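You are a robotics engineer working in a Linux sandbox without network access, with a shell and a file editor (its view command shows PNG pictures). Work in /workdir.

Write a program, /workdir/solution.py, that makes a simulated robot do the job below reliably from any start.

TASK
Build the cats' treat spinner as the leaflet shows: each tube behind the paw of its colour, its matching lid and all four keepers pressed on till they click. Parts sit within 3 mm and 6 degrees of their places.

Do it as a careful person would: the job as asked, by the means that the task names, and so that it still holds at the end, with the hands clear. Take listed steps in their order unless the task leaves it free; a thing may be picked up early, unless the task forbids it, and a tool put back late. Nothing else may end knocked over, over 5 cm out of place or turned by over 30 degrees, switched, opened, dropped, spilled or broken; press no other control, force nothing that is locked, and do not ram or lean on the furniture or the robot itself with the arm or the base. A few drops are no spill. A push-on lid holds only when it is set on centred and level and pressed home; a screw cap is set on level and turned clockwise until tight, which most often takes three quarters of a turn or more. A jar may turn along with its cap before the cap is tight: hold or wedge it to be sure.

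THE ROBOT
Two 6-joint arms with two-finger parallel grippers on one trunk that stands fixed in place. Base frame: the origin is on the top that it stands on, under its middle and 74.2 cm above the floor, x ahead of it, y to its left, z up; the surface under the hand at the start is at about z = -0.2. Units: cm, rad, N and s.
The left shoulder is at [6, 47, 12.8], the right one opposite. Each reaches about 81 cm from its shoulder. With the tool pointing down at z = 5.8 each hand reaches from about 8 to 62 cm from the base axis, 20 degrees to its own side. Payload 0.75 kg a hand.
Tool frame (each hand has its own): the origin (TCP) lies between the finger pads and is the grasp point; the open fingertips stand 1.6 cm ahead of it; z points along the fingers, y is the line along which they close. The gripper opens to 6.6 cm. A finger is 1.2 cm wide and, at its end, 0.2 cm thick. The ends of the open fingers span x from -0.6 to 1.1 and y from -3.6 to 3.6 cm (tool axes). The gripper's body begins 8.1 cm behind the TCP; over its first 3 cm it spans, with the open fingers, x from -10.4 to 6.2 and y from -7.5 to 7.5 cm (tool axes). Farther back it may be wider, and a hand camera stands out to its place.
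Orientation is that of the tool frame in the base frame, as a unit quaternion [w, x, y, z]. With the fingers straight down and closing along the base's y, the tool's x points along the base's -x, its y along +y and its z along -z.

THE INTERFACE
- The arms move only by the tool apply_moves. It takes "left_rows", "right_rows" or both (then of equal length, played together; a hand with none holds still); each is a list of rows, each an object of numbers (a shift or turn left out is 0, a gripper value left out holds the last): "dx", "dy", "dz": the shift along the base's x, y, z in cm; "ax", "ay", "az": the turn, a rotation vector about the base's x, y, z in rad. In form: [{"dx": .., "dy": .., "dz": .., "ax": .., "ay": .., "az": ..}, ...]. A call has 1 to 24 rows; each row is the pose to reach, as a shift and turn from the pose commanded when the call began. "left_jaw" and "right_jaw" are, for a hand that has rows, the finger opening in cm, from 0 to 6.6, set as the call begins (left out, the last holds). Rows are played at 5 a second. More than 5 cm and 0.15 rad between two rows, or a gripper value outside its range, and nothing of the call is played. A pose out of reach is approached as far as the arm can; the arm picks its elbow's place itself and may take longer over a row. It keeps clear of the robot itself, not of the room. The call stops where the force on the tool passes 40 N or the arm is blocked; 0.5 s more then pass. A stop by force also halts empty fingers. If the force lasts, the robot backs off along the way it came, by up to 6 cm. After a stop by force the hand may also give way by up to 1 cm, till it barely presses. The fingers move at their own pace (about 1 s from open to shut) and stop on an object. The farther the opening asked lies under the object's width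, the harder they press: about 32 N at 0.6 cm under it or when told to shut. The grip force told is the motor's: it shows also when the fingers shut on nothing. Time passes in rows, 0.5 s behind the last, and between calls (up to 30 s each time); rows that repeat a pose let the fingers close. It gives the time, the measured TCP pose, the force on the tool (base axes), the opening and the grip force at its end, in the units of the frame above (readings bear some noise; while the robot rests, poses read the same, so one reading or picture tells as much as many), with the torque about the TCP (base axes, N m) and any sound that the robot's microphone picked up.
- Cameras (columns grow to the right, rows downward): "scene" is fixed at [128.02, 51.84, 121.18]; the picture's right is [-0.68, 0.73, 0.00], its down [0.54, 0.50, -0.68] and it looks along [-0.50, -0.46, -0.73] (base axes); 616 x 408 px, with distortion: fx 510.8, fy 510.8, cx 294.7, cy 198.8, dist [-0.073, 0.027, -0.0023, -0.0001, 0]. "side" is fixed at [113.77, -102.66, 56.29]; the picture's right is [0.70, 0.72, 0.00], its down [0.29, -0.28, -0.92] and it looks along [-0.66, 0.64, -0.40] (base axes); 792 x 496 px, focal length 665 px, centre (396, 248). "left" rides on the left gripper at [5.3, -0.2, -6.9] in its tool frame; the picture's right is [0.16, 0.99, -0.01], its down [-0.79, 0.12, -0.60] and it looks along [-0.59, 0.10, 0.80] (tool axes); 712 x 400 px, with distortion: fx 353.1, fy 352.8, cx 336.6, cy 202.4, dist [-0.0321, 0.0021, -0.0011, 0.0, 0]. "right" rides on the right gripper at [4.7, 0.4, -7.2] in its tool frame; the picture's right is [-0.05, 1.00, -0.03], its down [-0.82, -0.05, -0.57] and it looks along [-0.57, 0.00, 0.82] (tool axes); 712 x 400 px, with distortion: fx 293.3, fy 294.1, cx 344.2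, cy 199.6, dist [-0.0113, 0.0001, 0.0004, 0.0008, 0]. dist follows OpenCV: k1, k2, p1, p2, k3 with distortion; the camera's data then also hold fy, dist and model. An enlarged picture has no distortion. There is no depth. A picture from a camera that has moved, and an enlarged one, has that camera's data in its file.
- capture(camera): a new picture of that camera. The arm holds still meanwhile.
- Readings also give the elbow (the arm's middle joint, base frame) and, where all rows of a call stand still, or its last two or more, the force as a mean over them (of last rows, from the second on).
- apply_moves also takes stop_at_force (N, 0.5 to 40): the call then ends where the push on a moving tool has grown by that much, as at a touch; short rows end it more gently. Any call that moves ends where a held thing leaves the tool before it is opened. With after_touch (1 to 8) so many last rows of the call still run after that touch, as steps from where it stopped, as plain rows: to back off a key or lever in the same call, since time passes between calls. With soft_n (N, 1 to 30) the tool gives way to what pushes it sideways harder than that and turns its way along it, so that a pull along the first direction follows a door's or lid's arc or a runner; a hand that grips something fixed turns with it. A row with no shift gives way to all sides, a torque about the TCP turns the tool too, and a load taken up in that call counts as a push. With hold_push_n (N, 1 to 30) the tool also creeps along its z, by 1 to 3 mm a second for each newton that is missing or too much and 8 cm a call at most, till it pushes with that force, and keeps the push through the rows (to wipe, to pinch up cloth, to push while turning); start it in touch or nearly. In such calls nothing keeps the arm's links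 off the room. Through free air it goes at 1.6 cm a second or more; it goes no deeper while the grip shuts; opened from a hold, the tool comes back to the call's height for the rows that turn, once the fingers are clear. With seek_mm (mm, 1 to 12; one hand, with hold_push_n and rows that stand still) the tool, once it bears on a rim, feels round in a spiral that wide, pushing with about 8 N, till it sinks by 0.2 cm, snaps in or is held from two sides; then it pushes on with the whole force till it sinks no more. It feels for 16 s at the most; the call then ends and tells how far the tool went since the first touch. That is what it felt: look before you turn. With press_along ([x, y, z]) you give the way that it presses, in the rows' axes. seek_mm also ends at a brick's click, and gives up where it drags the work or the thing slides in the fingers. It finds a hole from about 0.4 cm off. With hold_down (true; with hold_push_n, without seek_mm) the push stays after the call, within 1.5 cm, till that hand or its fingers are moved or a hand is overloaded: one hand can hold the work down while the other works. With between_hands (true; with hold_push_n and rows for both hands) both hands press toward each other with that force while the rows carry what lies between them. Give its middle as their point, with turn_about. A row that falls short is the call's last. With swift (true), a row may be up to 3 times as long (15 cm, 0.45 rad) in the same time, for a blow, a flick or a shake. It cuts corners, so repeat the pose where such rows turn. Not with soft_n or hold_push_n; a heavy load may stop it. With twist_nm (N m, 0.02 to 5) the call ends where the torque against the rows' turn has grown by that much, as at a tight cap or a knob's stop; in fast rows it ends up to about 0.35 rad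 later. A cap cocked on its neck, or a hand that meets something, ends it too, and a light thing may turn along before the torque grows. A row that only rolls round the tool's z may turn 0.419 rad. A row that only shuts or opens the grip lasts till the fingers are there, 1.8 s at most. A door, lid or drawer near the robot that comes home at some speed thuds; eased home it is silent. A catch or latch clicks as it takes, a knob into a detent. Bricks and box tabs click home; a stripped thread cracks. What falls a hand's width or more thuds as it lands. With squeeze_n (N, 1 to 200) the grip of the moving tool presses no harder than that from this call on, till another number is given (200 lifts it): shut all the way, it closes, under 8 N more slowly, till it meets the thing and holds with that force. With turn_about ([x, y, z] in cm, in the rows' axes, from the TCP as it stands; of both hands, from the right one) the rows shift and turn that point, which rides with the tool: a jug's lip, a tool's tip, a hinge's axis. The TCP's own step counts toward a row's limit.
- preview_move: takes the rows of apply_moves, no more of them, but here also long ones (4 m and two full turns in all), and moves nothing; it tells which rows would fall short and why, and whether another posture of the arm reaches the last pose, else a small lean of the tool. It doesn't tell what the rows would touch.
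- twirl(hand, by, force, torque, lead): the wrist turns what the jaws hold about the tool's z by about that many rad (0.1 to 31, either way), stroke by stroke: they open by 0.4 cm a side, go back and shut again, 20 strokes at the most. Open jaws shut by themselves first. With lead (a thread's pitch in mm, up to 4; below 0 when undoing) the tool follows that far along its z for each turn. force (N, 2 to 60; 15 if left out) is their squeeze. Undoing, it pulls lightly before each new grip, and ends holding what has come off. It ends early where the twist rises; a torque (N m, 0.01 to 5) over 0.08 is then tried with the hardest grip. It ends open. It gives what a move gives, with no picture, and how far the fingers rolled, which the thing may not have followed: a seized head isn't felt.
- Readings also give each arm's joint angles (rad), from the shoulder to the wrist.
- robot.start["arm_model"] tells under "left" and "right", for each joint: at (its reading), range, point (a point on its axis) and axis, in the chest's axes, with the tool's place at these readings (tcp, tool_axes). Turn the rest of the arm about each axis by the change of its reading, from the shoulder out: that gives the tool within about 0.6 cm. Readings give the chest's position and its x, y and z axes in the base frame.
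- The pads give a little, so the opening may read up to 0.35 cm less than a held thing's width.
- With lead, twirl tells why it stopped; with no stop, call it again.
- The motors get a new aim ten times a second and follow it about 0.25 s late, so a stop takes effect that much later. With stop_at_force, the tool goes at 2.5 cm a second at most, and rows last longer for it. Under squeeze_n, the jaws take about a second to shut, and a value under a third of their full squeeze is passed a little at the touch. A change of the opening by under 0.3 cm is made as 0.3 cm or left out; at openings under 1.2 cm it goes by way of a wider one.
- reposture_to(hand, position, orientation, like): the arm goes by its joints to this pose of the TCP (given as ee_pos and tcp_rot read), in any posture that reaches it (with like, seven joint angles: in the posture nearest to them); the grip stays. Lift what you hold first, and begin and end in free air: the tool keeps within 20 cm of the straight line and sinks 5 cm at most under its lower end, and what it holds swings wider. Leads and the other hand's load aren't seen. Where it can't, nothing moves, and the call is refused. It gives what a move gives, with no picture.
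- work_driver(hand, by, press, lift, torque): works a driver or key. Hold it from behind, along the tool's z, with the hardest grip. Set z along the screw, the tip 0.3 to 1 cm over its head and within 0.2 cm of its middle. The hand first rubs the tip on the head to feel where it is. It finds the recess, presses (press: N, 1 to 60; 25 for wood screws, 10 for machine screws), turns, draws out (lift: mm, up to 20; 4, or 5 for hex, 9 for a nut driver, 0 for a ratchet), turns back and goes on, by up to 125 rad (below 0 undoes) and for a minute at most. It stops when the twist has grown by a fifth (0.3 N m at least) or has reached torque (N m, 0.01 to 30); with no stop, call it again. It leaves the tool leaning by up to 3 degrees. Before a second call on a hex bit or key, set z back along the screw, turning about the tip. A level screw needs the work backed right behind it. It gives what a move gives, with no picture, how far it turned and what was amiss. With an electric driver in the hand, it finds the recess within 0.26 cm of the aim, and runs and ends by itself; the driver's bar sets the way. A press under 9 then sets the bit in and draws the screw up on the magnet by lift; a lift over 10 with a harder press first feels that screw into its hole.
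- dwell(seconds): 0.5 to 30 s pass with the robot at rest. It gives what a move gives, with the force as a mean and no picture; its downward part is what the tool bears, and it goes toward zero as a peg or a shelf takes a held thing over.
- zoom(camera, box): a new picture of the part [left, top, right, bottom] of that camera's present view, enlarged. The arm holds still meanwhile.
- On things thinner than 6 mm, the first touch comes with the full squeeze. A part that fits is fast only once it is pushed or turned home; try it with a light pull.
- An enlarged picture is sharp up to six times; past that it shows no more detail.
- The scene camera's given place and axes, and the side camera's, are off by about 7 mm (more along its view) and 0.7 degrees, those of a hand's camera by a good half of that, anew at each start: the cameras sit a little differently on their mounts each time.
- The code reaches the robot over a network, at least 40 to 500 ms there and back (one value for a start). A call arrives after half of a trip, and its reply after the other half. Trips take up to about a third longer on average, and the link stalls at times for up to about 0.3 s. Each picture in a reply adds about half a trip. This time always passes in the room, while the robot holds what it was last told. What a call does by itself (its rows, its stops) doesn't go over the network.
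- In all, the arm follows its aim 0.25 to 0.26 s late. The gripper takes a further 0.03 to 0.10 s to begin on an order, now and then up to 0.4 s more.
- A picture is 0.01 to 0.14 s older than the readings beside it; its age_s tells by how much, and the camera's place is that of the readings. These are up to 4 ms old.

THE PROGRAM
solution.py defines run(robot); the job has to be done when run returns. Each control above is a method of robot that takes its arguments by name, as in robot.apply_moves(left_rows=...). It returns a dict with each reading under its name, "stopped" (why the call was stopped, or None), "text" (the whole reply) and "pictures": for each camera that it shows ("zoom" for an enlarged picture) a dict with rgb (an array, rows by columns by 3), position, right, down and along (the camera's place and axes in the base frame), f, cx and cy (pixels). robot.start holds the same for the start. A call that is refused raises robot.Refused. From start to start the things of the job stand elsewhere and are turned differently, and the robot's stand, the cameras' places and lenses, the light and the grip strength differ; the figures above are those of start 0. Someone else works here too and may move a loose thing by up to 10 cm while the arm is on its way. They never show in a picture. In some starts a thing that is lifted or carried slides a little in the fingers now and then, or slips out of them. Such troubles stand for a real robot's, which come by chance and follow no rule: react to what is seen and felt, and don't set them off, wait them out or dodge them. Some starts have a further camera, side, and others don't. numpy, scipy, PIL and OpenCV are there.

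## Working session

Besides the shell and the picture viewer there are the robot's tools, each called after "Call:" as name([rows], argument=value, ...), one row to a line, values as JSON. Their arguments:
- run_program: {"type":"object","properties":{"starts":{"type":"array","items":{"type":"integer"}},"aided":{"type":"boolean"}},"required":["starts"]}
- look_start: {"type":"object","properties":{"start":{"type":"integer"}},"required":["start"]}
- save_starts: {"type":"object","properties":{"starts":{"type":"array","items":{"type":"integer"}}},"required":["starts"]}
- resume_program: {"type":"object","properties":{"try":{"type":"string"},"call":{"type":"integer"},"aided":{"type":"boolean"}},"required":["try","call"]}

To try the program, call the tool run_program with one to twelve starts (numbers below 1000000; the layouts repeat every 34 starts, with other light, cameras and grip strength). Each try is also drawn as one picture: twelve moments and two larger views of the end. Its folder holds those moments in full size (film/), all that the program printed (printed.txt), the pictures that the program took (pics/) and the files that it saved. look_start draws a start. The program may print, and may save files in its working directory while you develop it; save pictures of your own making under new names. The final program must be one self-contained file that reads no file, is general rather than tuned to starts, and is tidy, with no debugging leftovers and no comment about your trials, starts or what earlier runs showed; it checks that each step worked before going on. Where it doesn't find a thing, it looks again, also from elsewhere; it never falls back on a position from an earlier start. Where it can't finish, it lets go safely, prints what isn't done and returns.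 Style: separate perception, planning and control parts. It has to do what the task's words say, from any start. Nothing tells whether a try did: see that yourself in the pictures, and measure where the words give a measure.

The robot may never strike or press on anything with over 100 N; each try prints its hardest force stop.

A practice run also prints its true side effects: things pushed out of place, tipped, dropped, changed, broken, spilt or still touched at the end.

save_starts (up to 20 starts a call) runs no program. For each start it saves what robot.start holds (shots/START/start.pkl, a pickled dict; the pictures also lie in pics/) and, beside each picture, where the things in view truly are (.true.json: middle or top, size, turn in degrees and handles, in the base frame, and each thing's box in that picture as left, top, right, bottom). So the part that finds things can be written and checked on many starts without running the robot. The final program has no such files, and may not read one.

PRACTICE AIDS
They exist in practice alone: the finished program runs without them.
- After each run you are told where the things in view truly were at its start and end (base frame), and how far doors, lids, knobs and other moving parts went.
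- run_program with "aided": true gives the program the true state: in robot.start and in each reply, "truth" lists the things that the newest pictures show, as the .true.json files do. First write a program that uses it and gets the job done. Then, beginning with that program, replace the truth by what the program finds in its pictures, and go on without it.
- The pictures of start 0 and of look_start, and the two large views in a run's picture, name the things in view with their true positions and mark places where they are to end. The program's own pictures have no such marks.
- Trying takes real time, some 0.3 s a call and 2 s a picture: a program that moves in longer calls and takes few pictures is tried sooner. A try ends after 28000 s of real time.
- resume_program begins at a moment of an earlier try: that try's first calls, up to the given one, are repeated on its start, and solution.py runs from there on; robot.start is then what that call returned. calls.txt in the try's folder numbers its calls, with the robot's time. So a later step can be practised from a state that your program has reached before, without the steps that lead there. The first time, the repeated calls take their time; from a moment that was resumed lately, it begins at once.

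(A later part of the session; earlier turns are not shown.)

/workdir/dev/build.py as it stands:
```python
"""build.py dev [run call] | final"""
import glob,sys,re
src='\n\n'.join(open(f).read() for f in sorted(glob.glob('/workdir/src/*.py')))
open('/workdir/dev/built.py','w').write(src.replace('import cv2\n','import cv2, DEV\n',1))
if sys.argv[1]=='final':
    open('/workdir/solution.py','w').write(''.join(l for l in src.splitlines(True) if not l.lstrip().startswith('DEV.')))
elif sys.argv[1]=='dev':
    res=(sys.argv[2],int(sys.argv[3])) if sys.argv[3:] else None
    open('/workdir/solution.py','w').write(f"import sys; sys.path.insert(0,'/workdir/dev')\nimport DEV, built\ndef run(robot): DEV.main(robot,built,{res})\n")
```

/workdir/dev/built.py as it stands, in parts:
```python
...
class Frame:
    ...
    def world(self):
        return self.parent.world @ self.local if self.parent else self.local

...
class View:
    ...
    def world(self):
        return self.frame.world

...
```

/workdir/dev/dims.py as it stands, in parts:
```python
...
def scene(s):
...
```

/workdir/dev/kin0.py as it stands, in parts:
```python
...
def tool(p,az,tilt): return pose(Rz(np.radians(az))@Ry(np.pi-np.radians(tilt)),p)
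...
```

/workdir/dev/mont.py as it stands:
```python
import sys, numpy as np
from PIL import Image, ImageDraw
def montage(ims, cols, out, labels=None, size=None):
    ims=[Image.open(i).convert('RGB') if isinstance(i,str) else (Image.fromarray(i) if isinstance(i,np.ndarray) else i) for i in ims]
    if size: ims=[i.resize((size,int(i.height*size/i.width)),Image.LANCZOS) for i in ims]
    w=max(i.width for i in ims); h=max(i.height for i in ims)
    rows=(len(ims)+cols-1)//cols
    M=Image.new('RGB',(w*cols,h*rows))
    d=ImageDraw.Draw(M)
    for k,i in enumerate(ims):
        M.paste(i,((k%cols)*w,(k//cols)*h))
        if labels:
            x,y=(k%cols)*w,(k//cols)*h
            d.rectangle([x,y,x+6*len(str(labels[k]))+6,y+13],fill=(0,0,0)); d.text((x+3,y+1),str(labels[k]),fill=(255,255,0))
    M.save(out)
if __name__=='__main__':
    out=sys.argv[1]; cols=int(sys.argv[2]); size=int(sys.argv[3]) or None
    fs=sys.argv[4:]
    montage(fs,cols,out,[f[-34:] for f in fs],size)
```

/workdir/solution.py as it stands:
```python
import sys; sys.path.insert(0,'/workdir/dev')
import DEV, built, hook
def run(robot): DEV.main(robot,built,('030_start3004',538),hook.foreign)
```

Call:
resume_program(try="029_start3004", call=536, aided=true)

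```text
start 3004: the program ran to its end; ended at 1304 s after 475 calls; force stops 0; side effects: none; picture: runs/031_start3004/film.png
truly, at the start (base frame, cm): spinner board middle [52.4, -0.6, 0.5], turned 91.0 degrees; slotted upright middle [49.2, -43.5, 6.1], turned -82.0 degrees; slotted upright middle [49.9, -32.7, 6.1], turned -78.0 degrees; slotted upright middle [47.7, -28.9, 6.1], turned 101.0 degrees; slotted upright middle [46.8, -22.7, 6.1], turned -82.0 degrees; treat tube middle [46.5, 29.8, 4.6], turned -50.0 degrees; treat tube middle [43.3, 41.1, 4.6], turned 170.0 degrees; treat tube middle [44.0, 19.8, 4.6], turned 94.0 degrees; black keeper middle [60.6, -39.9, 1.2], turned 98.0 degrees; black keeper middle [59.8, -33.6, 1.2], turned 98.0 degrees; black keeper middle [60.0, -25.8, 1.2], turned -43.0 degrees; black keeper middle [58.0, -21.1, 1.2], turned 98.0 degrees; tube lid middle [59.8, 19.2, 0.3], turned -138.0 degrees; tube lid middle [59.5, 38.1, 0.3], turned -155.0 degrees; tube lid middle [59.9, 28.8, 0.3], turned -44.0 degrees; green shorts middle [33.0, -62.1, 2.8], its own corners (two of the hem, then the upper outer ends) [[29.3, -67.1, -0.3], [40.1, -64.6, -0.3], [42.0, -66.8, 2.2], [29.2, -71.4, 0.0]], the middle of its top edge [41.6, -62.5, 4.1], 19% lying open
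truly, at the end (base frame, cm): spinner board middle [40.4, -3.4, 0.5], turned 93.0 degrees; slotted upright middle [39.9, 7.0, 6.4], turned -87.0 degrees; slotted upright middle [40.3, 0.1, 6.4], turned -87.0 degrees; slotted upright middle [40.6, -6.8, 6.4], turned 93.0 degrees; slotted upright middle [41.0, -13.7, 6.4], turned -87.0 degrees; treat tube middle [40.8, -10.3, 8.9], turned -87.0 degrees; treat tube middle [40.5, -3.4, 8.9], turned 92.0 degrees; treat tube middle [40.1, 3.5, 8.9], turned 93.0 degrees; black keeper middle [40.6, -6.8, 12.7], turned -87.0 degrees; black keeper middle [40.3, 0.1, 12.7], turned 93.0 degrees; black keeper middle [41.0, -13.7, 12.7], turned -87.0 degrees; black keeper middle [39.9, 7.0, 12.7], turned 93.0 degrees; tube lid middle [40.7, -10.3, 13.5], turned -150.0 degrees; tube lid middle [40.5, -3.4, 13.5], turned 89.0 degrees; tube lid middle [40.1, 3.5, 13.5], turned -117.0 degrees; green shorts middle [33.0, -62.1, 2.8], its own corners (two of the hem, then the upper outer ends) [[29.3, -67.1, -0.3], [40.1, -64.6, -0.3], [42.0, -66.8, 2.2], [29.2, -71.4, 0.0]], the middle of its top edge [41.6, -62.5, 4.1], 19% lying open
```

```bash
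cd /workdir/dev; ./sum
```

```text
031_start3004 
   [c0 l0] follow board [.08 -1.51 -. -. -. -.] .73
   [c0 l0] GONE keeper [60.26 -26.06 1.43] .02
   [c552 l0] FOUND keeper [62.51 -25.56 1.07] 179.33 [.69 .32] TRUE err [. -.05 .03] tilt 180 foot,top [.51 3.44]
   kR162> kR132> <657:4.03 right hand out of reach, approached as far as the arm can: row 2 > 
   [c652 l10] Trouble: the right arm did not get to the end of its way.
   [c657 l10] held .7 [.02 .03 -. . .01 .]
   kR75 <702:6.61 right hand out of reach, approached as far as the arm can: row 5 > 
   [c690 l15] Trouble: the right arm did not get to the end of its way.
   kR75 <727:6.61 right hand out of reach, approached as far as the arm can: row 5 > 
   [c715 l17] Trouble: the right arm did not get to the end of its way.
   kR75 <752:6.61 right hand out of reach, approached as far as the arm can: row 5 > 
   [c741 l19] Trouble: the right arm did not get to the end of its way.
   kR75 <775:6.61 right hand out of reach, approached as far as the arm can: row 5 > 
   [c764 l21] Trouble: the right arm did not get to the end of its way.
   kR75 <802:6.61 right hand out of reach, approached as far as the arm can: row 5 > 
   [c789 l23] Trouble: the right arm did not get to the end of its way.
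   kR75!W26p14 lL12p9 lL33!W43p9 lL42!W47!W50p9 END calls 1013 real 1168 cpu 129
```

```bash
cd /workdir/dev; grep -n "out of reach" ../runs/031_start3004/log.txt | cut -c1-420; grep "^GRIP\|^plan" ../runs/031_start3004/log.txt | head -14; cat ../src/15_kinematics.py; ./x <<'E'
for c in (652,657,690,715):
    J=ck('031',c); print(c,J.scene.hands['right'].joints)
for k in (15,17,19,21,23,25):
    S,h,*_=rec('031',k); print(k,h.joints,h.tool.world[:3,3])
E
```

```text
78:   > 657 851.6 apply_moves {'right_rows': 3} [ 33.18 -42.34   7.93] F [-0.2, -0.5, 2.5] w 4.03 right hand out of reach, approached as far as the arm can: row 2 (row 2: the arm would meet the robot's body; short by 2.6 cm and 0.07 rad)
111:   > 702 906.6 apply_moves {'right_rows': 5} [ 29.31 -40.52   1.92] F [-0.1, 0.1, 2.3] w 6.61 right hand out of reach, approached as far as the arm can: row 5 (row 5: the arm would meet the robot's body; short by 0.6 cm and 0.0 rad)
133:   > 727 942.7 apply_moves {'right_rows': 5} [ 29.23 -40.63   2.06] F [0.5, 0.9, 1.9] w 6.61 right hand out of reach, approached as far as the arm can: row 5 (row 5: the arm would meet the robot's body; short by 0.8 cm and 0.0 rad)
155:   > 752 979.5 apply_moves {'right_rows': 5} [ 29.26 -40.57   1.97] F [0.0, 0.2, 2.7] w 6.61 right hand out of reach, approached as far as the arm can: row 5 (row 5: the arm would meet the robot's body; short by 0.6 cm and 0.0 rad)
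177:   > 775 1011.1 apply_moves {'right_rows': 5} [ 29.27 -40.54   1.9 ] F [0.0, 0.4, 2.6] w 6.61 right hand out of reach, approached as far as the arm can: row 5 (row 5: the arm would meet the robot's body; short by 0.6 cm and 0.0 rad)
199:   > 802 1054.0 apply_moves {'right_rows': 5} [ 29.19 -40.53   2.12] F [0.4, 0.5, 2.8] w 6.61 right hand out of reach, approached as far as the arm can: row 5 (row 5: the arm would meet the robot's body; short by 0.9 cm and 0.0 rad)
plan keeper take [ inf 0.89] put [3.1  0.06] direct inf
GRIP keeper dark right tilt 162.0 w 4.14 [-0.39  0.   -0.59] 13.66 False
plan keeper take [inf  0.] put [3.1  0.06] direct inf
plan keeper take [ inf 1.31] put [3.1  0.06] direct inf
GRIP keeper dark right tilt 132.0 w 4.14 [ 0.93  0.   -0.36] 9.95 False
plan keeper take [inf  0.] put [3.1  0.06] direct inf
plan keeper take [inf  0.] put [3.16 0.06] direct inf
plan keeper take [ inf 0.52] put [3.29 0.16] direct 2.31
GRIP keeper dark right tilt 75.0 w 4.14 [ 1.21 -0.    1.05] 2.31 True
plan keeper take [inf 0.7] put [3.37 0.19] direct 2.88
GRIP keeper dark right tilt 75.0 w 4.14 [ 1.21 -0.    1.05] 2.88 True
plan keeper take [ inf 0.49] put [3.42 0.45] direct 3.07
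GRIP keeper dark right tilt 75.0 w 4.14 [ 1.21 -0.    1.05] 3.07 True
plan keeper take [ inf 0.69] put [3.82 0.39] direct 3.21
# ======================================================================================
# Kinematics
# ======================================================================================

SHOULDERS = {"left": np.array([6, 47, 12.81]), "right": np.array([6, -47, 12.81])}
WORK_CENTRE = 50 * X
READING_SIGNS = {"left": np.array([-1, 1, 1, -1, 1, -1]), "right": np.ones(6)}
LINKS = ((Z, 0 * Z), (Y, 5.955 * X + 30 * Z), (Y, 30 * Z), (Z, 0 * Z), (Y, 0 * Z), (Z, 19.977 * Z))
LEVERS = np.array([55, 55, 40, 20, 22, 12])
JOINT_RANGES = np.array([[-3.0, -1.75, 0.45, -3.0, 0.2, -3.0], [3.0, 1.21, 3.0, 3.0, 2.15, 3.0]])


def turns(axis, angles):
    cross, angles = np.cross(np.eye(3), axis), np.asarray(angles)[..., None, None]
    return np.eye(3) + np.sin(angles) * cross + (1 - np.cos(angles)) * (cross @ cross)


def link_poses(side, joints):
    """The pose of each link's far end, for one set of joint angles or for many."""
    frame, frames = pose(SHOULDERS[side]), []
    for (axis, span), angles in zip(LINKS, np.moveaxis(joints, -1, 0)):
        link = np.tile(np.eye(4), np.shape(angles) + (1, 1))
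        link[..., :3, :3] = turns(axis, angles)
        frame = frame @ link @ pose(span)
        frames.append(frame)
    return frames


def tool_pose(side, joints):
    return link_poses(side, joints)[-1]


def joint_rates(side, joints, point):
    """How a point of the hand shifts, and how the hand turns, with each joint."""
    frames = link_poses(side, joints)
    axes = np.array([frame[:3, :3] @ axis for frame, (axis, _) in zip(frames, LINKS)])
    pivots = np.array([carry(frame, -span) for frame, (_, span) in zip(frames, LINKS)])
    return np.c_[np.cross(axes, point - pivots), axes].T


def solve_joints(side, tools):
    """Joint angles for tool poses, with the elbow up; a pose too far off stretches the arm."""
    upper, fore, hand = (length(LINKS[k][1]) for k in (1, 2, 5))
    crook = np.arctan2(LINKS[1][1][0], LINKS[1][1][2])
    x, y, z = np.moveaxis(tools[..., :3, 3] - hand * tools[..., :3, 2] - SHOULDERS[side], -1, 0)
    cosine = (x * x + y * y + z * z - upper ** 2 - fore ** 2) / (2 * upper * fore)
    bend, waist = np.arccos(np.clip(cosine, -1, 1)), np.arctan2(y, x)
    pitch = (np.arctan2(np.hypot(x, y), z)
             - np.arctan2(fore * np.sin(bend), upper + fore * np.cos(bend)))
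    wrist = turns(Y, -pitch - bend) @ turns(Z, -waist) @ tools[..., :3, :3]
    return np.stack([waist, pitch - crook, bend + crook,
                     np.arctan2(wrist[..., 1, 2], wrist[..., 0, 2]),
                     np.arccos(np.clip(wrist[..., 2, 2], -1, 1)),
                     np.arctan2(wrist[..., 2, 1], -wrist[..., 2, 0])], axis=-1)


def joint_room(joints):
    """How far the joint that is nearest to an end of its range still is from it."""
    return np.minimum(joints - JOINT_RANGES[0], JOINT_RANGES[1] - joints).min(axis=-1)


def within_range(joints, room=0.0):
    return np.clip(joints, JOINT_RANGES[0] + room, JOINT_RANGES[1] - room)


def nearest_joints(side, tool):
    """Joints within range for a tool pose; if need be, the tool leans to get to its place."""
    joints, weights = solve_joints(side, tool), np.repeat((1, 6), 3)
    free = joints == within_range(joints)
    for _ in range(0 if free.all() else 5):
        joints = within_range(joints)
        here = tool_pose(side, joints)
        rates = weights[:, None] * joint_rates(side, joints, here[:3, 3]) * free
        miss = weights * difference(here, tool)
        joints = joints + np.linalg.solve(rates.T @ rates + np.eye(6), rates.T @ miss)
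    return within_range(joints)


def tilted_tool(place, azimuth, tilt):
    """A tool pose whose fingers point down and, by the tilt, toward the azimuth."""
    return pose(place, turns(Z, azimuth) @ turns(Y, np.pi - tilt))
652 [ 0.46  0.41  1.88 -0.27  1.63  2.84]
657 [ 0.45 -0.44  2.77 -1.36  0.4  -1.49]
690 [0.16 0.43 1.79 0.06 1.62 0.06]
715 [-0.35 -0.41  1.64  0.03  1.74 -0.17]
15 [ 0.37 -0.34  2.62 -0.2   0.61 -2.72] [ 28.66 -40.95   4.37]
17 [ 0.36 -0.33  2.62 -0.19  0.6  -2.73] [ 28.81 -40.92   4.32]
19 [ 0.36 -0.34  2.62 -0.18  0.61 -2.74] [ 28.71 -41.01   4.41]
21 [ 0.37 -0.34  2.63 -0.2   0.59 -2.71] [ 28.63 -40.93   4.22]
23 [ 0.37 -0.34  2.62 -0.2   0.6  -2.71] [ 28.73 -40.97   4.34]
25 [ 0.36 -0.32  2.6  -0.19  0.61  0.41] [ 28.57 -40.98   4.31]
```

```bash
cd /workdir/dev; sed -i 's/\[3.0, 1.21, 3.0, 3.0, 2.15, 3.0\]/[3.0, 1.21, 2.62, 3.0, 2.15, 3.0]/' ../src/15_kinematics.py; python3 build.py dev; for r in ../runs/00* ../runs/01* ../runs/02[0-5]*; do rm -rf $r/pics $r/ckpt $r/rec $r/look; done; df -h /workdir | tail -1
```

```text
/dev/vda        252G   14G   69G  17% /
```

Call:
run_program(starts=[3401,3402,3404,3406,3407,3408,3410,3411], aided=true)

```text
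start 3401: the program ran to its end; ended at 584 s after 523 calls; force stops 0; side effects: none; picture: runs/032_start3401/film.png
truly, at the start (base frame, cm): spinner board middle [54.1, 0.6, 0.7], turned 170.0 degrees; slotted upright middle [51.4, -38.8, 6.8], turned -88.0 degrees; slotted upright middle [51.2, -32.0, 6.8], turned -88.0 degrees; slotted upright middle [50.8, -22.5, 6.8], turned -103.0 degrees; slotted upright middle [50.8, -18.4, 6.8], turned -88.0 degrees; treat tube middle [44.1, 25.9, 5.1], turned 12.0 degrees; treat tube middle [49.9, 36.9, 5.1], turned -132.0 degrees; treat tube middle [50.2, 45.5, 5.1], turned 163.0 degrees; black keeper middle [63.6, -38.4, 1.5], turned 92.0 degrees; black keeper middle [63.4, -31.6, 1.5], turned 92.0 degrees; black keeper middle [63.6, -23.1, 1.5], turned -177.0 degrees; black keeper middle [63.0, -18.0, 1.5], turned 92.0 degrees; tube lid middle [58.4, 23.2, 0.5], turned -133.0 degrees; tube lid middle [58.4, 31.5, 0.5], turned 85.0 degrees; tube lid middle [61.2, 43.4, 0.5], turned 145.0 degrees; treat spinner leaflet middle [24.3, 4.6, 12.4], turned 93.0 degrees
truly, at the end (base frame, cm): spinner board middle [49.8, 3.3, 0.7], turned 148.0 degrees; slotted upright middle [36.3, 15.3, 1.4], turned -10.0 degrees; slotted upright middle [59.3, -2.5, 7.1], turned -32.0 degrees; slotted upright middle [46.6, 5.3, 7.1], turned -32.0 degrees; slotted upright middle [53.0, 1.4, 7.1], turned -32.0 degrees; treat tube middle [44.1, 25.9, 5.1], turned 12.0 degrees; treat tube middle [49.9, 36.9, 5.1], turned -132.0 degrees; treat tube middle [50.2, 45.5, 5.1], turned 163.0 degrees; black keeper middle [63.6, -38.4, 1.5], turned 92.0 degrees; black keeper middle [63.4, -31.6, 1.5], turned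 92.0 degrees; black keeper middle [63.6, -21.9, 1.2], turned -178.0 degrees; black keeper middle [63.0, -18.0, 1.5], turned 92.0 degrees; tube lid middle [58.4, 23.2, 0.5], turned -133.0 degrees; tube lid middle [58.4, 31.5, 0.5], turned 85.0 degrees; tube lid middle [61.2, 43.4, 0.5], turned 145.0 degrees; green shorts middle [36.3, -60.5, 2.9], its own corners (two of the hem, then the upper outer ends) [[32.7, -65.6, -0.1], [43.5, -62.9, -0.1], [45.4, -65.1, 2.3], [32.7, -70.0, 0.2]], the middle of its top edge [44.9, -60.8, 4.3], 20% lying open

start 3402: the program ran to its end; ended at 1171 s after 865 calls; force stops 0; side effects: none; picture: runs/032_start3402/film.png
truly, at the start (base frame, cm): spinner board middle [51.5, -9.5, 0.3], turned -7.0 degrees; slotted upright middle [40.7, -52.9, 5.9], turned 85.0 degrees; slotted upright middle [41.4, -46.6, 5.9], turned -96.0 degrees; slotted upright middle [42.1, -40.3, 5.9], turned -96.0 degrees; slotted upright middle [42.7, -34.1, 5.9], turned -96.0 degrees; treat tube middle [48.9, 24.7, 4.5], turned -99.0 degrees; treat tube middle [48.1, 6.1, 4.5], turned 38.0 degrees; treat tube middle [48.1, 17.1, 4.5], turned -25.0 degrees; black keeper middle [51.9, -54.1, 1.0], turned 84.0 degrees; black keeper middle [53.4, -45.5, 0.9], turned -103.0 degrees; black keeper middle [53.3, -41.6, 1.0], turned 84.0 degrees; black keeper middle [54.0, -35.3, 1.0], turned 84.0 degrees; tube lid middle [57.1, 22.5, 0.2], turned -161.0 degrees; tube lid middle [58.9, 6.7, 0.2], turned 16.0 degrees; tube lid middle [59.2, 14.9, 0.2], turned -48.0 degrees; treat spinner tray middle [47.1, -44.1, 0.2], turned 84.0 degrees
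truly, at the end (base frame, cm): spinner board middle [41.6, -11.4, 0.3], turned -43.0 degrees; slotted upright middle [49.1, -18.5, 6.2], turned -43.0 degrees; slotted upright middle [44.1, -13.8, 6.2], turned 137.0 degrees; slotted upright middle [39.1, -9.1, 6.2], turned 137.0 degrees; slotted upright middle [34.0, -4.4, 6.2], turned 137.0 degrees; treat tube middle [36.6, -6.7, 8.7], turned -43.0 degrees; treat tube middle [41.6, -11.4, 8.7], turned -43.0 degrees; treat tube middle [46.6, -16.1, 8.7], turned 137.0 degrees; black keeper middle [34.0, -4.4, 12.5], turned -42.0 degrees; black keeper middle [44.1, -13.8, 12.5], turned 137.0 degrees; black keeper middle [39.1, -9.1, 12.5], turned 137.0 degrees; black keeper middle [49.1, -18.5, 12.5], turned -43.0 degrees; tube lid middle [36.6, -6.7, 13.3], turned 152.0 degrees; tube lid middle [41.6, -11.4, 13.3], turned 17.0 degrees; tube lid middle [46.6, -16.1, 13.3], turned 164.0 degrees; green shorts middle [21.2, -74.3, 2.6], its own corners (two of the hem, then the upper outer ends) [[16.9, -78.9, -0.5], [27.9, -77.7, -0.4], [29.5, -80.1, 2.0], [16.3, -83.1, -0.1]], the middle of its top edge [29.6, -75.8, 4.0], 20% lying open

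start 3404: the program ran to its end; ended at 1425 s after 1082 calls; force stops 0; side effects: none; picture: runs/032_start3404/film.png
truly, at the start (base frame, cm): spinner board middle [53.0, -7.7, 0.9], turned -164.0 degrees; slotted upright middle [48.3, -50.7, 6.9], turned -84.0 degrees; slotted upright middle [47.5, -44.0, 6.9], turned -84.0 degrees; slotted upright middle [46.5, -39.9, 6.9], turned -76.0 degrees; slotted upright middle [46.0, -30.7, 6.9], turned -84.0 degrees; treat tube middle [45.0, 15.8, 5.3], turned -33.0 degrees; treat tube middle [47.4, 21.5, 5.3], turned -151.0 degrees; treat tube middle [46.4, 30.3, 5.3], turned -48.0 degrees; black keeper middle [58.0, -48.2, 1.6], turned 119.0 degrees; black keeper middle [59.5, -42.7, 1.7], turned -71.0 degrees; black keeper middle [57.7, -38.4, 1.6], turned -104.0 degrees; black keeper middle [58.0, -29.4, 1.7], turned -84.0 degrees; tube lid middle [59.1, 34.9, 0.7], turned -30.0 degrees; tube lid middle [60.0, 20.7, 0.7], turned -178.0 degrees; tube lid middle [57.7, 13.6, 0.7], turned -146.0 degrees; treat spinner leaflet middle [19.8, -0.9, 12.0], turned 104.0 degrees
truly, at the end (base frame, cm): spinner board middle [48.2, -16.2, 0.9], turned -171.0 degrees; slotted upright middle [59.1, -14.5, 7.2], turned -171.0 degrees; slotted upright middle [51.8, -15.6, 7.2], turned -171.0 degrees; slotted upright middle [44.6, -16.7, 7.2], turned 8.0 degrees; slotted upright middle [37.3, -17.9, 7.2], turned -171.0 degrees; treat tube middle [55.5, -15.1, 9.8], turned -171.0 degrees; treat tube middle [48.2, -16.2, 9.8], turned -172.0 degrees; treat tube middle [40.9, -17.4, 9.8], turned -171.0 degrees; black keeper middle [44.6, -16.7, 13.9], turned -172.0 degrees; black keeper middle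 [37.3, -17.9, 13.9], turned 9.0 degrees; black keeper middle [51.8, -15.6, 13.9], turned -171.0 degrees; black keeper middle [59.1, -14.5, 13.9], turned -172.0 degrees; tube lid middle [55.5, -15.1, 14.7], turned -17.0 degrees; tube lid middle [48.2, -16.2, 14.7], turned 79.0 degrees; tube lid middle [40.9, -17.4, 14.7], turned 177.0 degrees; green shorts middle [29.3, -70.5, 3.1], its own corners (two of the hem, then the upper outer ends) [[25.5, -75.4, 0.0], [36.4, -73.2, 0.0], [38.2, -75.4, 2.5], [25.3, -79.7, 0.3]], the middle of its top edge [37.9, -71.1, 4.4], 19% lying open

start 3406: the program ran to its end; ended at 1025 s after 783 calls; force stops 0; side effects: none; picture: runs/032_start3406/film.png
truly, at the start (base frame, cm): spinner board middle [47.9, 2.4, 0.4], turned -154.0 degrees; slotted upright middle [47.1, -43.0, 6.0], turned -81.0 degrees; slotted upright middle [46.1, -36.8, 6.0], turned -81.0 degrees; slotted upright middle [45.2, -30.6, 6.0], turned -81.0 degrees; slotted upright middle [44.3, -24.4, 6.0], turned -81.0 degrees; treat tube middle [41.5, 26.6, 4.6], turned -46.0 degrees; treat tube middle [37.0, 19.0, 4.6], turned 93.0 degrees; treat tube middle [36.6, 39.0, 4.6], turned 21.0 degrees; black keeper middle [58.8, -39.3, 1.1], turned -66.0 degrees; black keeper middle [57.2, -35.1, 1.2], turned -93.0 degrees; black keeper middle [56.3, -28.9, 1.2], turned 99.0 degrees; black keeper middle [55.4, -22.7, 1.2], turned 99.0 degrees; tube lid middle [50.1, 20.5, 0.3], turned -179.0 degrees; tube lid middle [50.8, 26.6, 0.3], turned 2.0 degrees; tube lid middle [47.9, 39.0, 0.3], turned -160.0 degrees; green shorts middle [31.7, -64.8, 2.8], its own corners (two of the hem, then the upper outer ends) [[28.4, -70.1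, -0.3], [39.1, -66.8, -0.3], [41.0, -68.8, 2.1], [28.6, -74.4, 0.1]], the middle of its top edge [40.3, -64.6, 4.1], 19% lying open
truly, at the end (base frame, cm): spinner board middle [39.1, -1.9, 0.4], turned -100.0 degrees; slotted upright middle [39.7, 1.5, 6.3], turned -100.0 degrees; slotted upright middle [38.5, -5.2, 6.3], turned -100.0 degrees; slotted upright middle [37.2, -12.0, 6.3], turned -100.0 degrees; slotted upright middle [40.8, 8.2, 6.3], turned 80.0 degrees; treat tube middle [40.3, 4.8, 8.7], turned -100.0 degrees; treat tube middle [39.1, -1.9, 8.7], turned 80.0 degrees; treat tube middle [37.9, -8.7, 8.7], turned -101.0 degrees; black keeper middle [37.2, -12.0, 12.5], turned 79.0 degrees; black keeper middle [39.7, 1.5, 12.5], turned -100.0 degrees; black keeper middle [38.5, -5.2, 12.5], turned 80.0 degrees; black keeper middle [40.8, 8.2, 12.5], turned 81.0 degrees; tube lid middle [40.3, 4.8, 13.3], turned 81.0 degrees; tube lid middle [39.1, -1.9, 13.3], turned -59.0 degrees; tube lid middle [37.9, -8.7, 13.3], turned 176.0 degrees; green shorts middle [31.7, -64.8, 2.8], its own corners (two of the hem, then the upper outer ends) [[28.4, -70.1, -0.3], [39.1, -66.8, -0.3], [41.0, -68.8, 2.1], [28.6, -74.4, 0.1]], the middle of its top edge [40.3, -64.6, 4.1], 19% lying open

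start 3407: the program ran to its end; ended at 994 s after 821 calls; force stops 0; side effects: none; picture: runs/032_start3407/film.png
truly, at the start (base frame, cm): spinner board middle [51.6, -7.3, 0.3], turned 99.0 degrees; slotted upright middle [49.9, -48.8, 5.9], turned -96.0 degrees; slotted upright middle [50.6, -42.6, 5.9], turned -96.0 degrees; slotted upright middle [51.3, -36.4, 5.9], turned -96.0 degrees; slotted upright middle [52.0, -30.1, 5.9], turned -96.0 degrees; treat tube middle [47.6, 26.2, 4.4], turned -21.0 degrees; treat tube middle [44.1, 18.8, 4.4], turned -112.0 degrees; treat tube middle [51.6, 33.5, 4.4], turned -36.0 degrees; black keeper middle [61.1, -50.0, 1.0], turned 84.0 degrees; black keeper middle [61.8, -43.8, 1.0], turned 84.0 degrees; black keeper middle [62.5, -37.6, 1.0], turned 96.0 degrees; black keeper middle [63.2, -31.4, 1.0], turned 84.0 degrees; tube lid middle [59.5, 33.4, 0.1], turned 177.0 degrees; tube lid middle [58.9, 25.8, 0.1], turned 128.0 degrees; tube lid middle [57.1, 15.8, 0.1], turned 63.0 degrees; treat spinner leaflet middle [26.9, -16.0, 11.6], turned 96.0 degrees
truly, at the end (base frame, cm): spinner board middle [43.5, -9.2, 0.3], turned 97.0 degrees; slotted upright middle [43.0, -5.8, 6.1], turned -83.0 degrees; slotted upright middle [42.1, 1.0, 6.1], turned -82.0 degrees; slotted upright middle [43.9, -12.6, 6.1], turned -83.0 degrees; slotted upright middle [44.8, -19.4, 6.1], turned -83.0 degrees; treat tube middle [44.4, -16.0, 8.6], turned -83.0 degrees; treat tube middle [43.5, -9.3, 8.6], turned -82.0 degrees; treat tube middle [42.5, -2.5, 8.6], turned -83.0 degrees; black keeper middle [43.0, -5.8, 12.4], turned 98.0 degrees; black keeper middle [42.1, 1.0, 12.4], turned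 97.0 degrees; black keeper middle [44.8, -19.4, 12.4], turned 97.0 degrees; black keeper middle [43.9, -12.6, 12.4], turned 96.0 degrees; tube lid middle [44.4, -16.0, 13.1], turned 158.0 degrees; tube lid middle [43.5, -9.3, 13.1], turned 128.0 degrees; tube lid middle [42.5, -2.5, 13.1], turned 40.0 degrees; green shorts middle [33.3, -69.1, 2.6], its own corners (two of the hem, then the upper outer ends) [[29.5, -74.1, -0.5], [40.4, -71.8, -0.5], [42.2, -74.0, 2.0], [29.4, -78.3, -0.1]], the middle of its top edge [41.9, -69.7, 3.9], 19% lying open

start 3408: the program ran to its end; ended at 983 s after 896 calls; force stops 0; side effects: none; picture: runs/032_start3408/film.png
truly, at the start (base frame, cm): spinner board middle [52.0, -7.1, 0.9], turned 86.0 degrees; slotted upright middle [48.1, -46.4, 6.9], turned -115.0 degrees; slotted upright middle [47.7, -42.4, 6.9], turned -95.0 degrees; slotted upright middle [48.3, -35.7, 6.9], turned -95.0 degrees; slotted upright middle [48.8, -29.0, 6.9], turned -95.0 degrees; treat tube middle [51.4, 33.6, 5.3], turned 37.0 degrees; treat tube middle [47.6, 15.6, 5.3], turned -137.0 degrees; treat tube middle [48.7, 23.8, 5.3], turned -35.0 degrees; black keeper middle [59.2, -50.0, 1.7], turned 94.0 degrees; black keeper middle [58.4, -45.3, 1.6], turned 92.0 degrees; black keeper middle [60.3, -36.7, 1.7], turned 85.0 degrees; black keeper middle [59.5, -27.5, 1.6], turned -98.0 degrees; tube lid middle [62.3, 34.6, 0.7], turned -117.0 degrees; tube lid middle [62.0, 16.3, 0.7], turned 149.0 degrees; tube lid middle [62.3, 22.3, 0.7], turned 102.0 degrees; treat spinner leaflet middle [25.3, -3.5, 11.9], turned 90.0 degrees
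truly, at the end (base frame, cm): spinner board middle [43.1, -8.0, 0.9], turned 84.0 degrees; slotted upright middle [44.3, 2.9, 7.2], turned -96.0 degrees; slotted upright middle [43.5, -4.4, 7.2], turned -97.0 degrees; slotted upright middle [42.7, -11.7, 7.2], turned -96.0 degrees; slotted upright middle [41.9, -19.0, 7.2], turned -96.0 degrees; treat tube middle [42.3, -15.3, 9.8], turned 84.0 degrees; treat tube middle [43.1, -8.0, 9.8], turned -96.0 degrees; treat tube middle [44.0, -0.8, 9.8], turned -96.0 degrees; black keeper middle [41.9, -19.0, 13.8], turned -97.0 degrees; black keeper middle [44.3, 2.9, 13.8], turned -96.0 degrees; black keeper middle [42.7, -11.7, 13.8], turned 84.0 degrees; black keeper middle [43.5, -4.4, 13.8], turned -96.0 degrees; tube lid middle [42.3, -15.3, 14.7], turned 162.0 degrees; tube lid middle [43.1, -8.0, 14.7], turned 127.0 degrees; tube lid middle [44.0, -0.8, 14.7], turned 53.0 degrees; green shorts middle [29.3, -66.9, 3.1], its own corners (two of the hem, then the upper outer ends) [[25.2, -71.6, 0.1], [36.2, -69.9, 0.1], [37.9, -72.3, 2.5], [24.8, -75.9, 0.4]], the middle of its top edge [37.8, -68.0, 4.5], 19% lying open

start 3410: the program ran to its end; ended at 1214 s after 961 calls; force stops 0; side effects: none; picture: runs/032_start3410/film.png
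truly, at the start (base frame, cm): spinner board middle [44.1, -16.1, 0.5], turned 170.0 degrees; slotted upright middle [42.5, -52.6, 5.8], turned -93.0 degrees; slotted upright middle [43.4, -42.7, 5.8], turned -87.0 degrees; slotted upright middle [43.3, -38.8, 5.8], turned -94.0 degrees; slotted upright middle [43.5, -32.9, 5.8], turned 90.0 degrees; treat tube middle [45.4, 31.1, 4.4], turned 32.0 degrees; treat tube middle [46.4, 21.5, 4.4], turned -58.0 degrees; treat tube middle [44.9, 10.9, 4.4], turned -108.0 degrees; black keeper middle [53.5, -51.1, 1.2], turned 88.0 degrees; black keeper middle [53.7, -45.2, 1.2], turned 88.0 degrees; black keeper middle [54.0, -39.2, 1.2], turned 88.0 degrees; black keeper middle [54.2, -33.3, 1.2], turned 84.0 degrees; tube lid middle [53.3, 8.4, 0.4], turned 122.0 degrees; tube lid middle [57.1, 24.5, 0.4], turned -70.0 degrees; tube lid middle [57.9, 19.1, 0.4], turned 39.0 degrees; treat spinner leaflet middle [19.0, -13.3, 11.8], turned 80.0 degrees
truly, at the end (base frame, cm): spinner board middle [44.2, -16.0, 0.5], turned 169.0 degrees; slotted upright middle [53.8, -17.7, 6.0], turned 169.0 degrees; slotted upright middle [41.0, -15.3, 6.0], turned 169.0 degrees; slotted upright middle [34.7, -14.2, 6.0], turned -11.0 degrees; slotted upright middle [47.4, -16.5, 6.0], turned 169.0 degrees; treat tube middle [50.6, -17.2, 8.3], turned -10.0 degrees; treat tube middle [44.2, -16.0, 8.3], turned 170.0 degrees; treat tube middle [37.9, -14.7, 8.3], turned 169.0 degrees; black keeper middle [41.0, -15.3, 11.9], turned 170.0 degrees; black keeper middle [34.7, -14.2, 11.9], turned -10.0 degrees; black keeper middle [47.4, -16.5, 11.9], turned -10.0 degrees; black keeper middle [53.8, -17.7, 11.9], turned -11.0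 degrees; tube lid middle [50.6, -17.2, 12.7], turned 97.0 degrees; tube lid middle [44.2, -16.0, 12.7], turned -113.0 degrees; tube lid middle [37.9, -14.7, 12.7], turned -60.0 degrees; green shorts middle [19.8, -69.9, 3.0], its own corners (two of the hem, then the upper outer ends) [[15.4, -74.4, -0.2], [26.6, -73.3, -0.2], [28.1, -75.7, 2.2], [14.8, -78.5, 0.0]], the middle of its top edge [28.2, -71.4, 4.2], 19% lying open

start 3411: the program ran to its end; ended at 1195 s after 916 calls; force stops 0; side effects: none; picture: runs/032_start3411/film.png
truly, at the start (base frame, cm): spinner board middle [52.2, -1.8, 1.0], turned -165.0 degrees; slotted upright middle [53.0, -36.9, 6.8], turned -89.0 degrees; slotted upright middle [52.6, -33.1, 6.8], turned 80.0 degrees; slotted upright middle [52.8, -23.9, 6.8], turned -89.0 degrees; slotted upright middle [52.8, -17.5, 6.8], turned -89.0 degrees; treat tube middle [46.5, 21.0, 5.3], turned 58.0 degrees; treat tube middle [43.0, 39.8, 5.3], turned 0.0 degrees; treat tube middle [45.0, 30.5, 5.3], turned -99.0 degrees; black keeper middle [64.7, -36.8, 1.8], turned 91.0 degrees; black keeper middle [64.7, -28.1, 1.7], turned -105.0 degrees; black keeper middle [64.5, -23.8, 1.8], turned 91.0 degrees; black keeper middle [64.4, -17.3, 1.8], turned 91.0 degrees; tube lid middle [53.4, 40.8, 0.9], turned 150.0 degrees; tube lid middle [55.2, 32.1, 0.9], turned -143.0 degrees; tube lid middle [56.3, 22.2, 0.9], turned 91.0 degrees; green shorts middle [37.3, -60.9, 3.3], its own corners (two of the hem, then the upper outer ends) [[33.9, -66.2, 0.2], [44.6, -63.0, 0.3], [46.5, -65.1, 2.7], [34.1, -70.5, 0.6]], the middle of its top edge [45.9, -60.8, 4.7], 19% lying open
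truly, at the end (base frame, cm): spinner board middle [49.1, 2.4, 1.0], turned 141.0 degrees; slotted upright middle [57.3, -4.4, 7.1], turned -39.0 degrees; slotted upright middle [46.4, 4.6, 7.1], turned 140.0 degrees; slotted upright middle [51.8, 0.1, 7.1], turned -40.0 degrees; slotted upright middle [40.9, 9.1, 7.1], turned -40.0 degrees; treat tube middle [54.5, -2.2, 9.6], turned 141.0 degrees; treat tube middle [49.1, 2.4, 9.6], turned -39.0 degrees; treat tube middle [43.7, 6.9, 9.6], turned -40.0 degrees; black keeper middle [46.4, 4.6, 13.5], turned 141.0 degrees; black keeper middle [51.8, 0.1, 13.5], turned -41.0 degrees; black keeper middle [57.3, -4.4, 13.5], turned 141.0 degrees; black keeper middle [41.0, 9.1, 13.5], turned 141.0 degrees; tube lid middle [54.5, -2.2, 14.3], turned 78.0 degrees; tube lid middle [49.1, 2.4, 14.3], turned 162.0 degrees; tube lid middle [43.7, 6.9, 14.3], turned 81.0 degrees; green shorts middle [37.3, -60.9, 3.3], its own corners (two of the hem, then the upper outer ends) [[33.9, -66.2, 0.2], [44.6, -63.0, 0.3], [46.5, -65.1, 2.7], [34.1, -70.5, 0.6]], the middle of its top edge [45.9, -60.8, 4.7], 19% lying open
```

```bash
cd /workdir/dev; ./sum
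```

```text
032_start3401 s=1.06 bL24 bL12 uR42 uR42 uR42 uR42> 
   [c244 l34] Trouble: the upright is not seen where it should be.
   [c278 l34] GONE keeper [63.59 -23.43 1.89] .17
   [c289 l34] FOUND upright [46.21 22.46 -1.16] 89.82 [.66 .66] TRUE err [16.72 6.27 -2.77] tilt 90 foot,top [. 3.87]
   [c289 l35] FOUND keeper [63.59 -22.12 1.54] 41.1 [.75 .11] TRUE err [.07 .01 -.03] tilt 41 foot,top [-.76 4.15]
   [c313 l36] Trouble: no hand can bring the upright to its place.
   [c323 l36] Trouble: no hand can bring the upright to its place.
   [c333 l36] Trouble: no hand can bring the upright to its place.
   [c343 l36] Trouble: no hand can bring the upright to its place.
   [c353 l36] Trouble: no hand can bring the upright to its place.
   [c363 l36] Trouble: no hand can bring the upright to its place.
   [c373 l36] Trouble: no hand can bring the upright to its place.
   [c383 l36] Trouble: no hand can bring the upright to its place.
   [c393 l36] Trouble: no hand can bring the upright to its place.
   [c403 l36] Trouble: no hand can bring the upright to its place.
   [c413 l36] Trouble: no hand can bring the upright to its place.
   [c423 l36] Trouble: no hand can bring the upright to its place.
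   [c43 .....  bring the upright to its place.
   [c493 l36] Trouble: no hand can bring the upright to its place.
   [c503 l36] Trouble: no hand can bring the upright to its place.
   [c513 l36] Trouble: no hand can bring the upright to its place.
   -i -t -t -t -i -i -i -i -l -l -l END calls 523 real 678 cpu 108
032_start3402 s=.98 bR12 lL24> lR12 uR0 uR0 uR0 uR0 tL0> tR24 tR42 tL33 kR12p18 kR12p14 kR0p18 kR12p14 lR12!W105!B105!W106p18 lL42!W116!B116p14 lL33p14 END calls 865 real 1344 cpu 168
032_start3404 
   [c0 l0] WEED upright [48.16 -41.21 .26] .2 33.4
   [c0 l0] WEED tube [46.74 29.64 7.16] .32 45.02
   s=1.04 bR0 lL24> 
   [c67 l5] Trouble: the lid is not seen where it should be.
   [c85 l5] FOUND lid [56.36 27.5 .21] .68 [.74 .54] TRUE err [.05 -.2 -.05] tilt 0 foot,top [.48 1.81]
   lL24> lR24 lL12>!W21 lR24 lL24 uR24 uR24 uR0 
   [c365 l52] Trouble: the fingers missed the upright.
   [c379 l52] GONE upright [47.94 -40.37 .27] .39
   [c391 l52] FOUND upright [46.38 -31.19 .24] .12 [.69 .63] TRUE err [-.04 .03 -.12] tilt 0 foot,top [.57 13.55]
   uR0 uR0 tL12> tR24 tL12> tR12 tL12> tR24!W103 kR33p14 kR24p14 kR12!B126p18 kR0p18 lR24p18 lR12!W147p9 lR24!W154p18 END calls 1082 real 1616 cpu 271
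032_start3406 s=.97 bL24 uR33!W7 uR24 uR0!B24 uR0 tL12 tL24 tL33 
   [c330 l51] Trouble: the tube is not seen where it should be.
   <350:.0 stopped in row 1 (left hand): the held thing left the tool; the com> 
   [c361 l51] FOUND tube [36.81 41.89 3.07] 76.82 [.6 .4] TRUE err [-.01 -.36 -.08] tilt 77 foot,top [-1.43 8.18]
   tL33 kR42p18 kR24!B72p18 kR12p18 kR0p18 lL12p14 lL24p9 lL33p9 END calls 783 real 1206 cpu 149
032_start3407 s=.97 bR12 tL24> tR12 lL42> lR12 uR42 uR24 uR0 uR0 tL33 tL42 tR0 kR42p14 kR24p18 kR33p18 kR24!W101p18 lL24p9 lL42!W118p14 lR0!W125p14 END calls 821 real 1227 cpu 175
032_start3408 s=1.05 bR12 
   [c44 l3] Trouble: the board is not seen where it should be.
   [c53 l3] follow board [7.39 .33 -. . . .04] .8
   bR24 bR0 tL33> tR12 lL24> lR12 uR33 uR24 uR0 uR0 tL33 tL42 tR0 kR42p18 kR24p18 kR12p14 kR0!B109p18 lL33!W118p18 lL42!W125p14 lR12p14 END calls 896 real 1247 cpu 181
032_start3410 s=.92 lL33> lR12 lL33> lR12 lL33> lR24 uR24 uR0 uR24 uR0 tL12> tR24 tL12> tR24!B90 tL50!W96 kR24p18 kR12p18 kR0p14 kR0p18 lR12!W134p9 lR12!W138p14 lR33p9 END calls 961 real 1439 cpu 233
032_start3411 s=1.01 bL24 bL12 bL12 uR24> uL50 uR42 uR24> uL33!B42!B44!B46 uR42!B57 tL50 tL33 tL24 kR50p18 kR42p18 kR24> kL24p14 kR42p14 lL42p14 lL33p14 lL12p18 END calls 916 real 1363 cpu 164
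```

```bash
cd /workdir/dev; ./seg 032_start3401 30 36 | cut -c1-200 | grep -v seated | head -40; cd ../runs/032_start3401/look; python3 /workdir/dev/mont.py /workdir/view/a.jpg 1 1500 033.jpg 034.jpg 035.jpg
```

```text
 look 30 own .83 tray [.66 .73 .81] upright [.77 .9 .86]
 width 3.71 3.82 open 6.02
 look 31 own .45 tray [.61 .66 .51] upright [.41 .57 .67]
 look 32 own .76 board [.59 .83 .74] upright [.41 .52 .58]
 part-goal [.13 -.11 3.25] [-.05 -.5 1.09] base lean .0  tilt 0 foot,top [2.93 15.95]
 look 33 own .78 board [.57 .83 .78] upright [.34 .42 .55]
 part-goal [-.32 .03 3.07] [-.08 -4.64 .61] base lean .0  tilt 5 foot,top [2.55 15.67]
 look 34 own .60 board [.89 .86 .83] upright [.06 .1 .14] moved .12
Trouble: the upright is not seen where it should be.
GONE keeper [63.59 -23.43 1.89] .17
astray [.65 .35 .17]
FOUND upright [46.21 22.46 -1.16] 89.82 [.66 .66]  tilt 90 foot,top [. 3.87]
 drawn 35 astray
astray [.66 .66 .66]
FOUND keeper [63.59 -22.12 1.54] 41.1 [.75 .11]  tilt 41 foot,top [-.76 4.15]
 drawn 36 astray
Trouble: no hand can bring the upright to its place.
Trouble: no hand can bring the upright to its place.
Trouble: no hand can bring the upright to its place.
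Trouble: no hand can bring the upright to its place.
Trouble: no hand can bring the upright to its place.
Trouble: no hand can bring the upright to its place.
Trouble: no hand can bring the upright to its place.
Trouble: no hand can bring the upright to its place.
Trouble: no hand can bring the upright to its place.
Trouble: no hand can bring the upright to its place.
Trouble: no hand can bring the upright to its place.
Trouble: no hand can bring the upright to its place.
Trouble: no hand can bring the upright to its place.
Trouble: no hand can bring the upright to its place.
Trouble: no hand can bring the upright to its place.
Trouble: no hand can bring the upright to its place.
Trouble: no hand can bring the upright to its place.
Trouble: no hand can bring the upright to its place.
Trouble: no hand can bring the upright to its place.
Trouble: no hand can bring the upright to its place.
Trouble: no hand can bring the upright to its place.
Not done: one upright is not in place.
Not done: the teal tube is not in place.
Not done: the orange tube is not in place.
```

View /workdir/view/a.jpg

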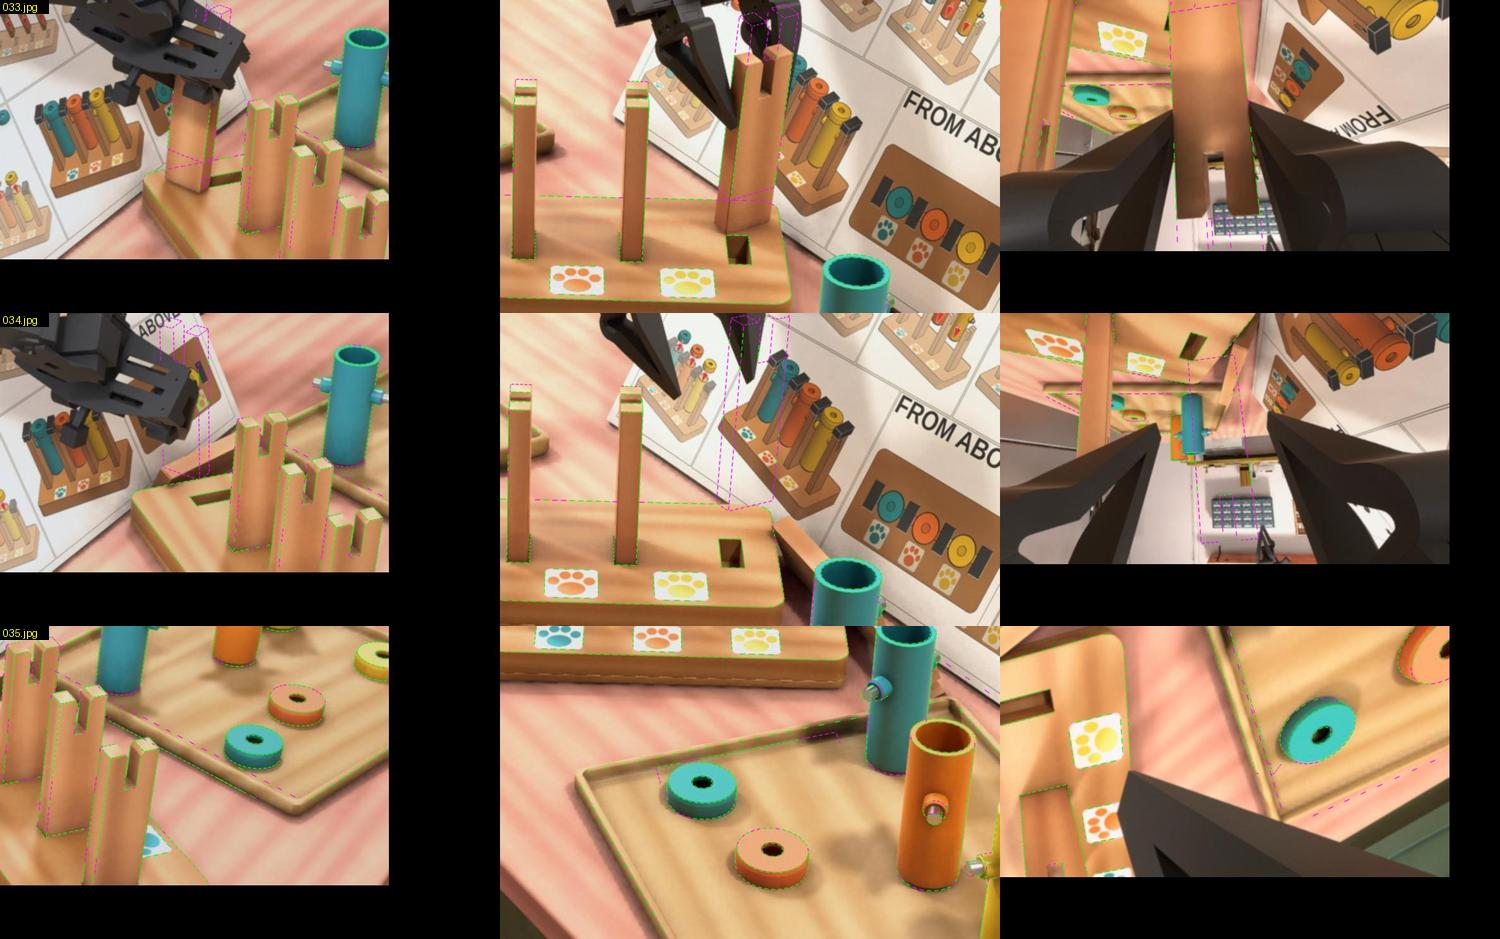

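```bash
cd /workdir/dev; grep -A3 "^plan upright" ../runs/032_start3401/log.txt | grep "^plan\|^GRIP" | sed -n '7,11p'; ./x <<'E'
for k in (29,30,31,32):
    S,h,far,close,loose,T=rec('032_start3401',k)
    print(k,h.tool.world[:3,3],[(t['name'][-7:],t['tilt'],np.round(t['centre'],1).tolist()) for t in T if t['name'] in('slotted upright','black keeper') and -26<t['centre'][1]<-10 or 'tray' in t['name']])
E
grep -n "def align" -A42 ../src/30_vision.py; cd ../runs/032_start3401/look; python3 /workdir/dev/mont.py /workdir/view/a.jpg 1 1400 030.jpg 031.jpg
```

```text
plan upright take [ inf 0.25] put [0.23 0.77] direct 1.46
GRIP upright wood right tilt 42.0 w 1.49 [0.   0.27 8.95] 1.46 True
plan upright take [inf  0.] put [0.23 0.78] direct 0.42
plan upright take [ inf 0.25] put [0.24 2.09] direct 3.64
GRIP upright wood right tilt 42.0 w 3.82 [ 0.85 -0.    6.83] 3.3 False
29 [ 51.53 -34.88  10.65] [(' keeper', 7, [63.6, -23.1, 1.4]), (' keeper', 0, [63.0, -18.1, 1.5]), ('er tray', 0, [56.9, -28.4, 0.6])]
30 [ 51.42 -36.22   9.5 ] [(' keeper', 7, [63.6, -23.1, 1.4]), (' keeper', 0, [63.0, -18.1, 1.5]), ('er tray', 0, [56.9, -28.4, 0.6])]
31 [ 51.5  -38.22  10.91] [(' keeper', 41, [63.6, -21.9, 1.2]), (' keeper', 0, [63.0, -18.0, 1.5]), ('er tray', 0, [56.9, -28.4, 0.6])]
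32 [37.94  5.14 12.53] [(' keeper', 41, [63.6, -21.9, 1.2]), (' keeper', 0, [63.0, -18.0, 1.5])]
196:def align(views, bodies, screens, frame, tries=1500):
197-    """Searches at random, within what is believed of a frame, for where its edges match."""
198-    traces = [trace for trace in trace_all(views, bodies, screens) if trace.jacobian(frame).any()]
199-    if not traces:
200-        return
201-    root, start = np.linalg.cholesky(frame.cov), frame.offset()
202-    jacobian = np.vstack([trace.jacobian(frame) for trace in traces])
203-    spread = length(jacobian @ root)
204-    reach = int(np.clip(3.5 * spread.max(), 6, 150))
205-    peaks = np.vstack([trace.scan(reach).peaks for trace in traces])
206-    weight = np.concatenate([trace.weight for trace in traces])
207-    groups = np.repeat(np.arange(len(traces)), [len(trace) for trace in traces])
208-    chosen = slice(None, None, 1 + len(peaks) // 500)
209-    peaks, weight, groups, jacobian, spread = (
210-        values[chosen] for values in (peaks, weight, groups, jacobian, spread))
211-    weight *= min(1, 60 / weight.sum())
212-    random = np.random.default_rng(0)
213-    swarm = np.r_[[np.linalg.solve(root, start)], 1.2 * random.standard_normal((2 * tries, 7))]
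214-    rows = np.arange(len(peaks)) * peaks.shape[1]
215-    for heat in (0.35, 0.25, 0.17, 0.11, 0.07, 0.04):
216-        merit = np.zeros(peaks.shape, np.float32)
217-        for group in np.unique(groups):
218-            blur = max(1.2, 0.8 * heat * np.median(spread[groups == group]))
219-            near = gaussian_filter1d(peaks[groups == group], blur, mode="constant") * 2.5 * blur
220-            merit[groups == group] = np.log(0.2 + np.minimum(near, 1))
221-        moves = ((swarm @ root.T - start) @ jacobian.T + reach + 0.5).astype(int)
222-        scores = merit.ravel()[rows + np.clip(moves, 0, 2 * reach)] @ weight
223-        best = swarm[np.argsort(0.5 * dots(swarm, swarm) - scores)[:tries // 40]]
224-        brood = np.repeat(best, 40, axis=0)
225-        scatter = heat * random.uniform(0.2, 1.5, (len(brood), 1))
226-        swarm = np.r_[best, brood + scatter * random.standard_normal(brood.shape)]
227-    frame.nudge(root @ best[0] - start)
228-
229-
230-def refine(views, bodies, screens, frames, widths=(4.0, 2.0, 1.2)):
231-    """Adjusts the frames together, by robust least squares, so that the edges meet."""
232-    prior = np.zeros((7 * len(frames),) * 2)
233-    for k, frame in enumerate(frames):
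234-        prior[7 * k:7 * k + 7, 7 * k:7 * k + 7] = np.linalg.inv(frame.cov)
235-    stiffness = prior
236-    for width in widths:
237-        traces = [trace.scan(int(4 * width + 2)) for trace in trace_all(views, bodies, screens)]
238-        if not traces:
```

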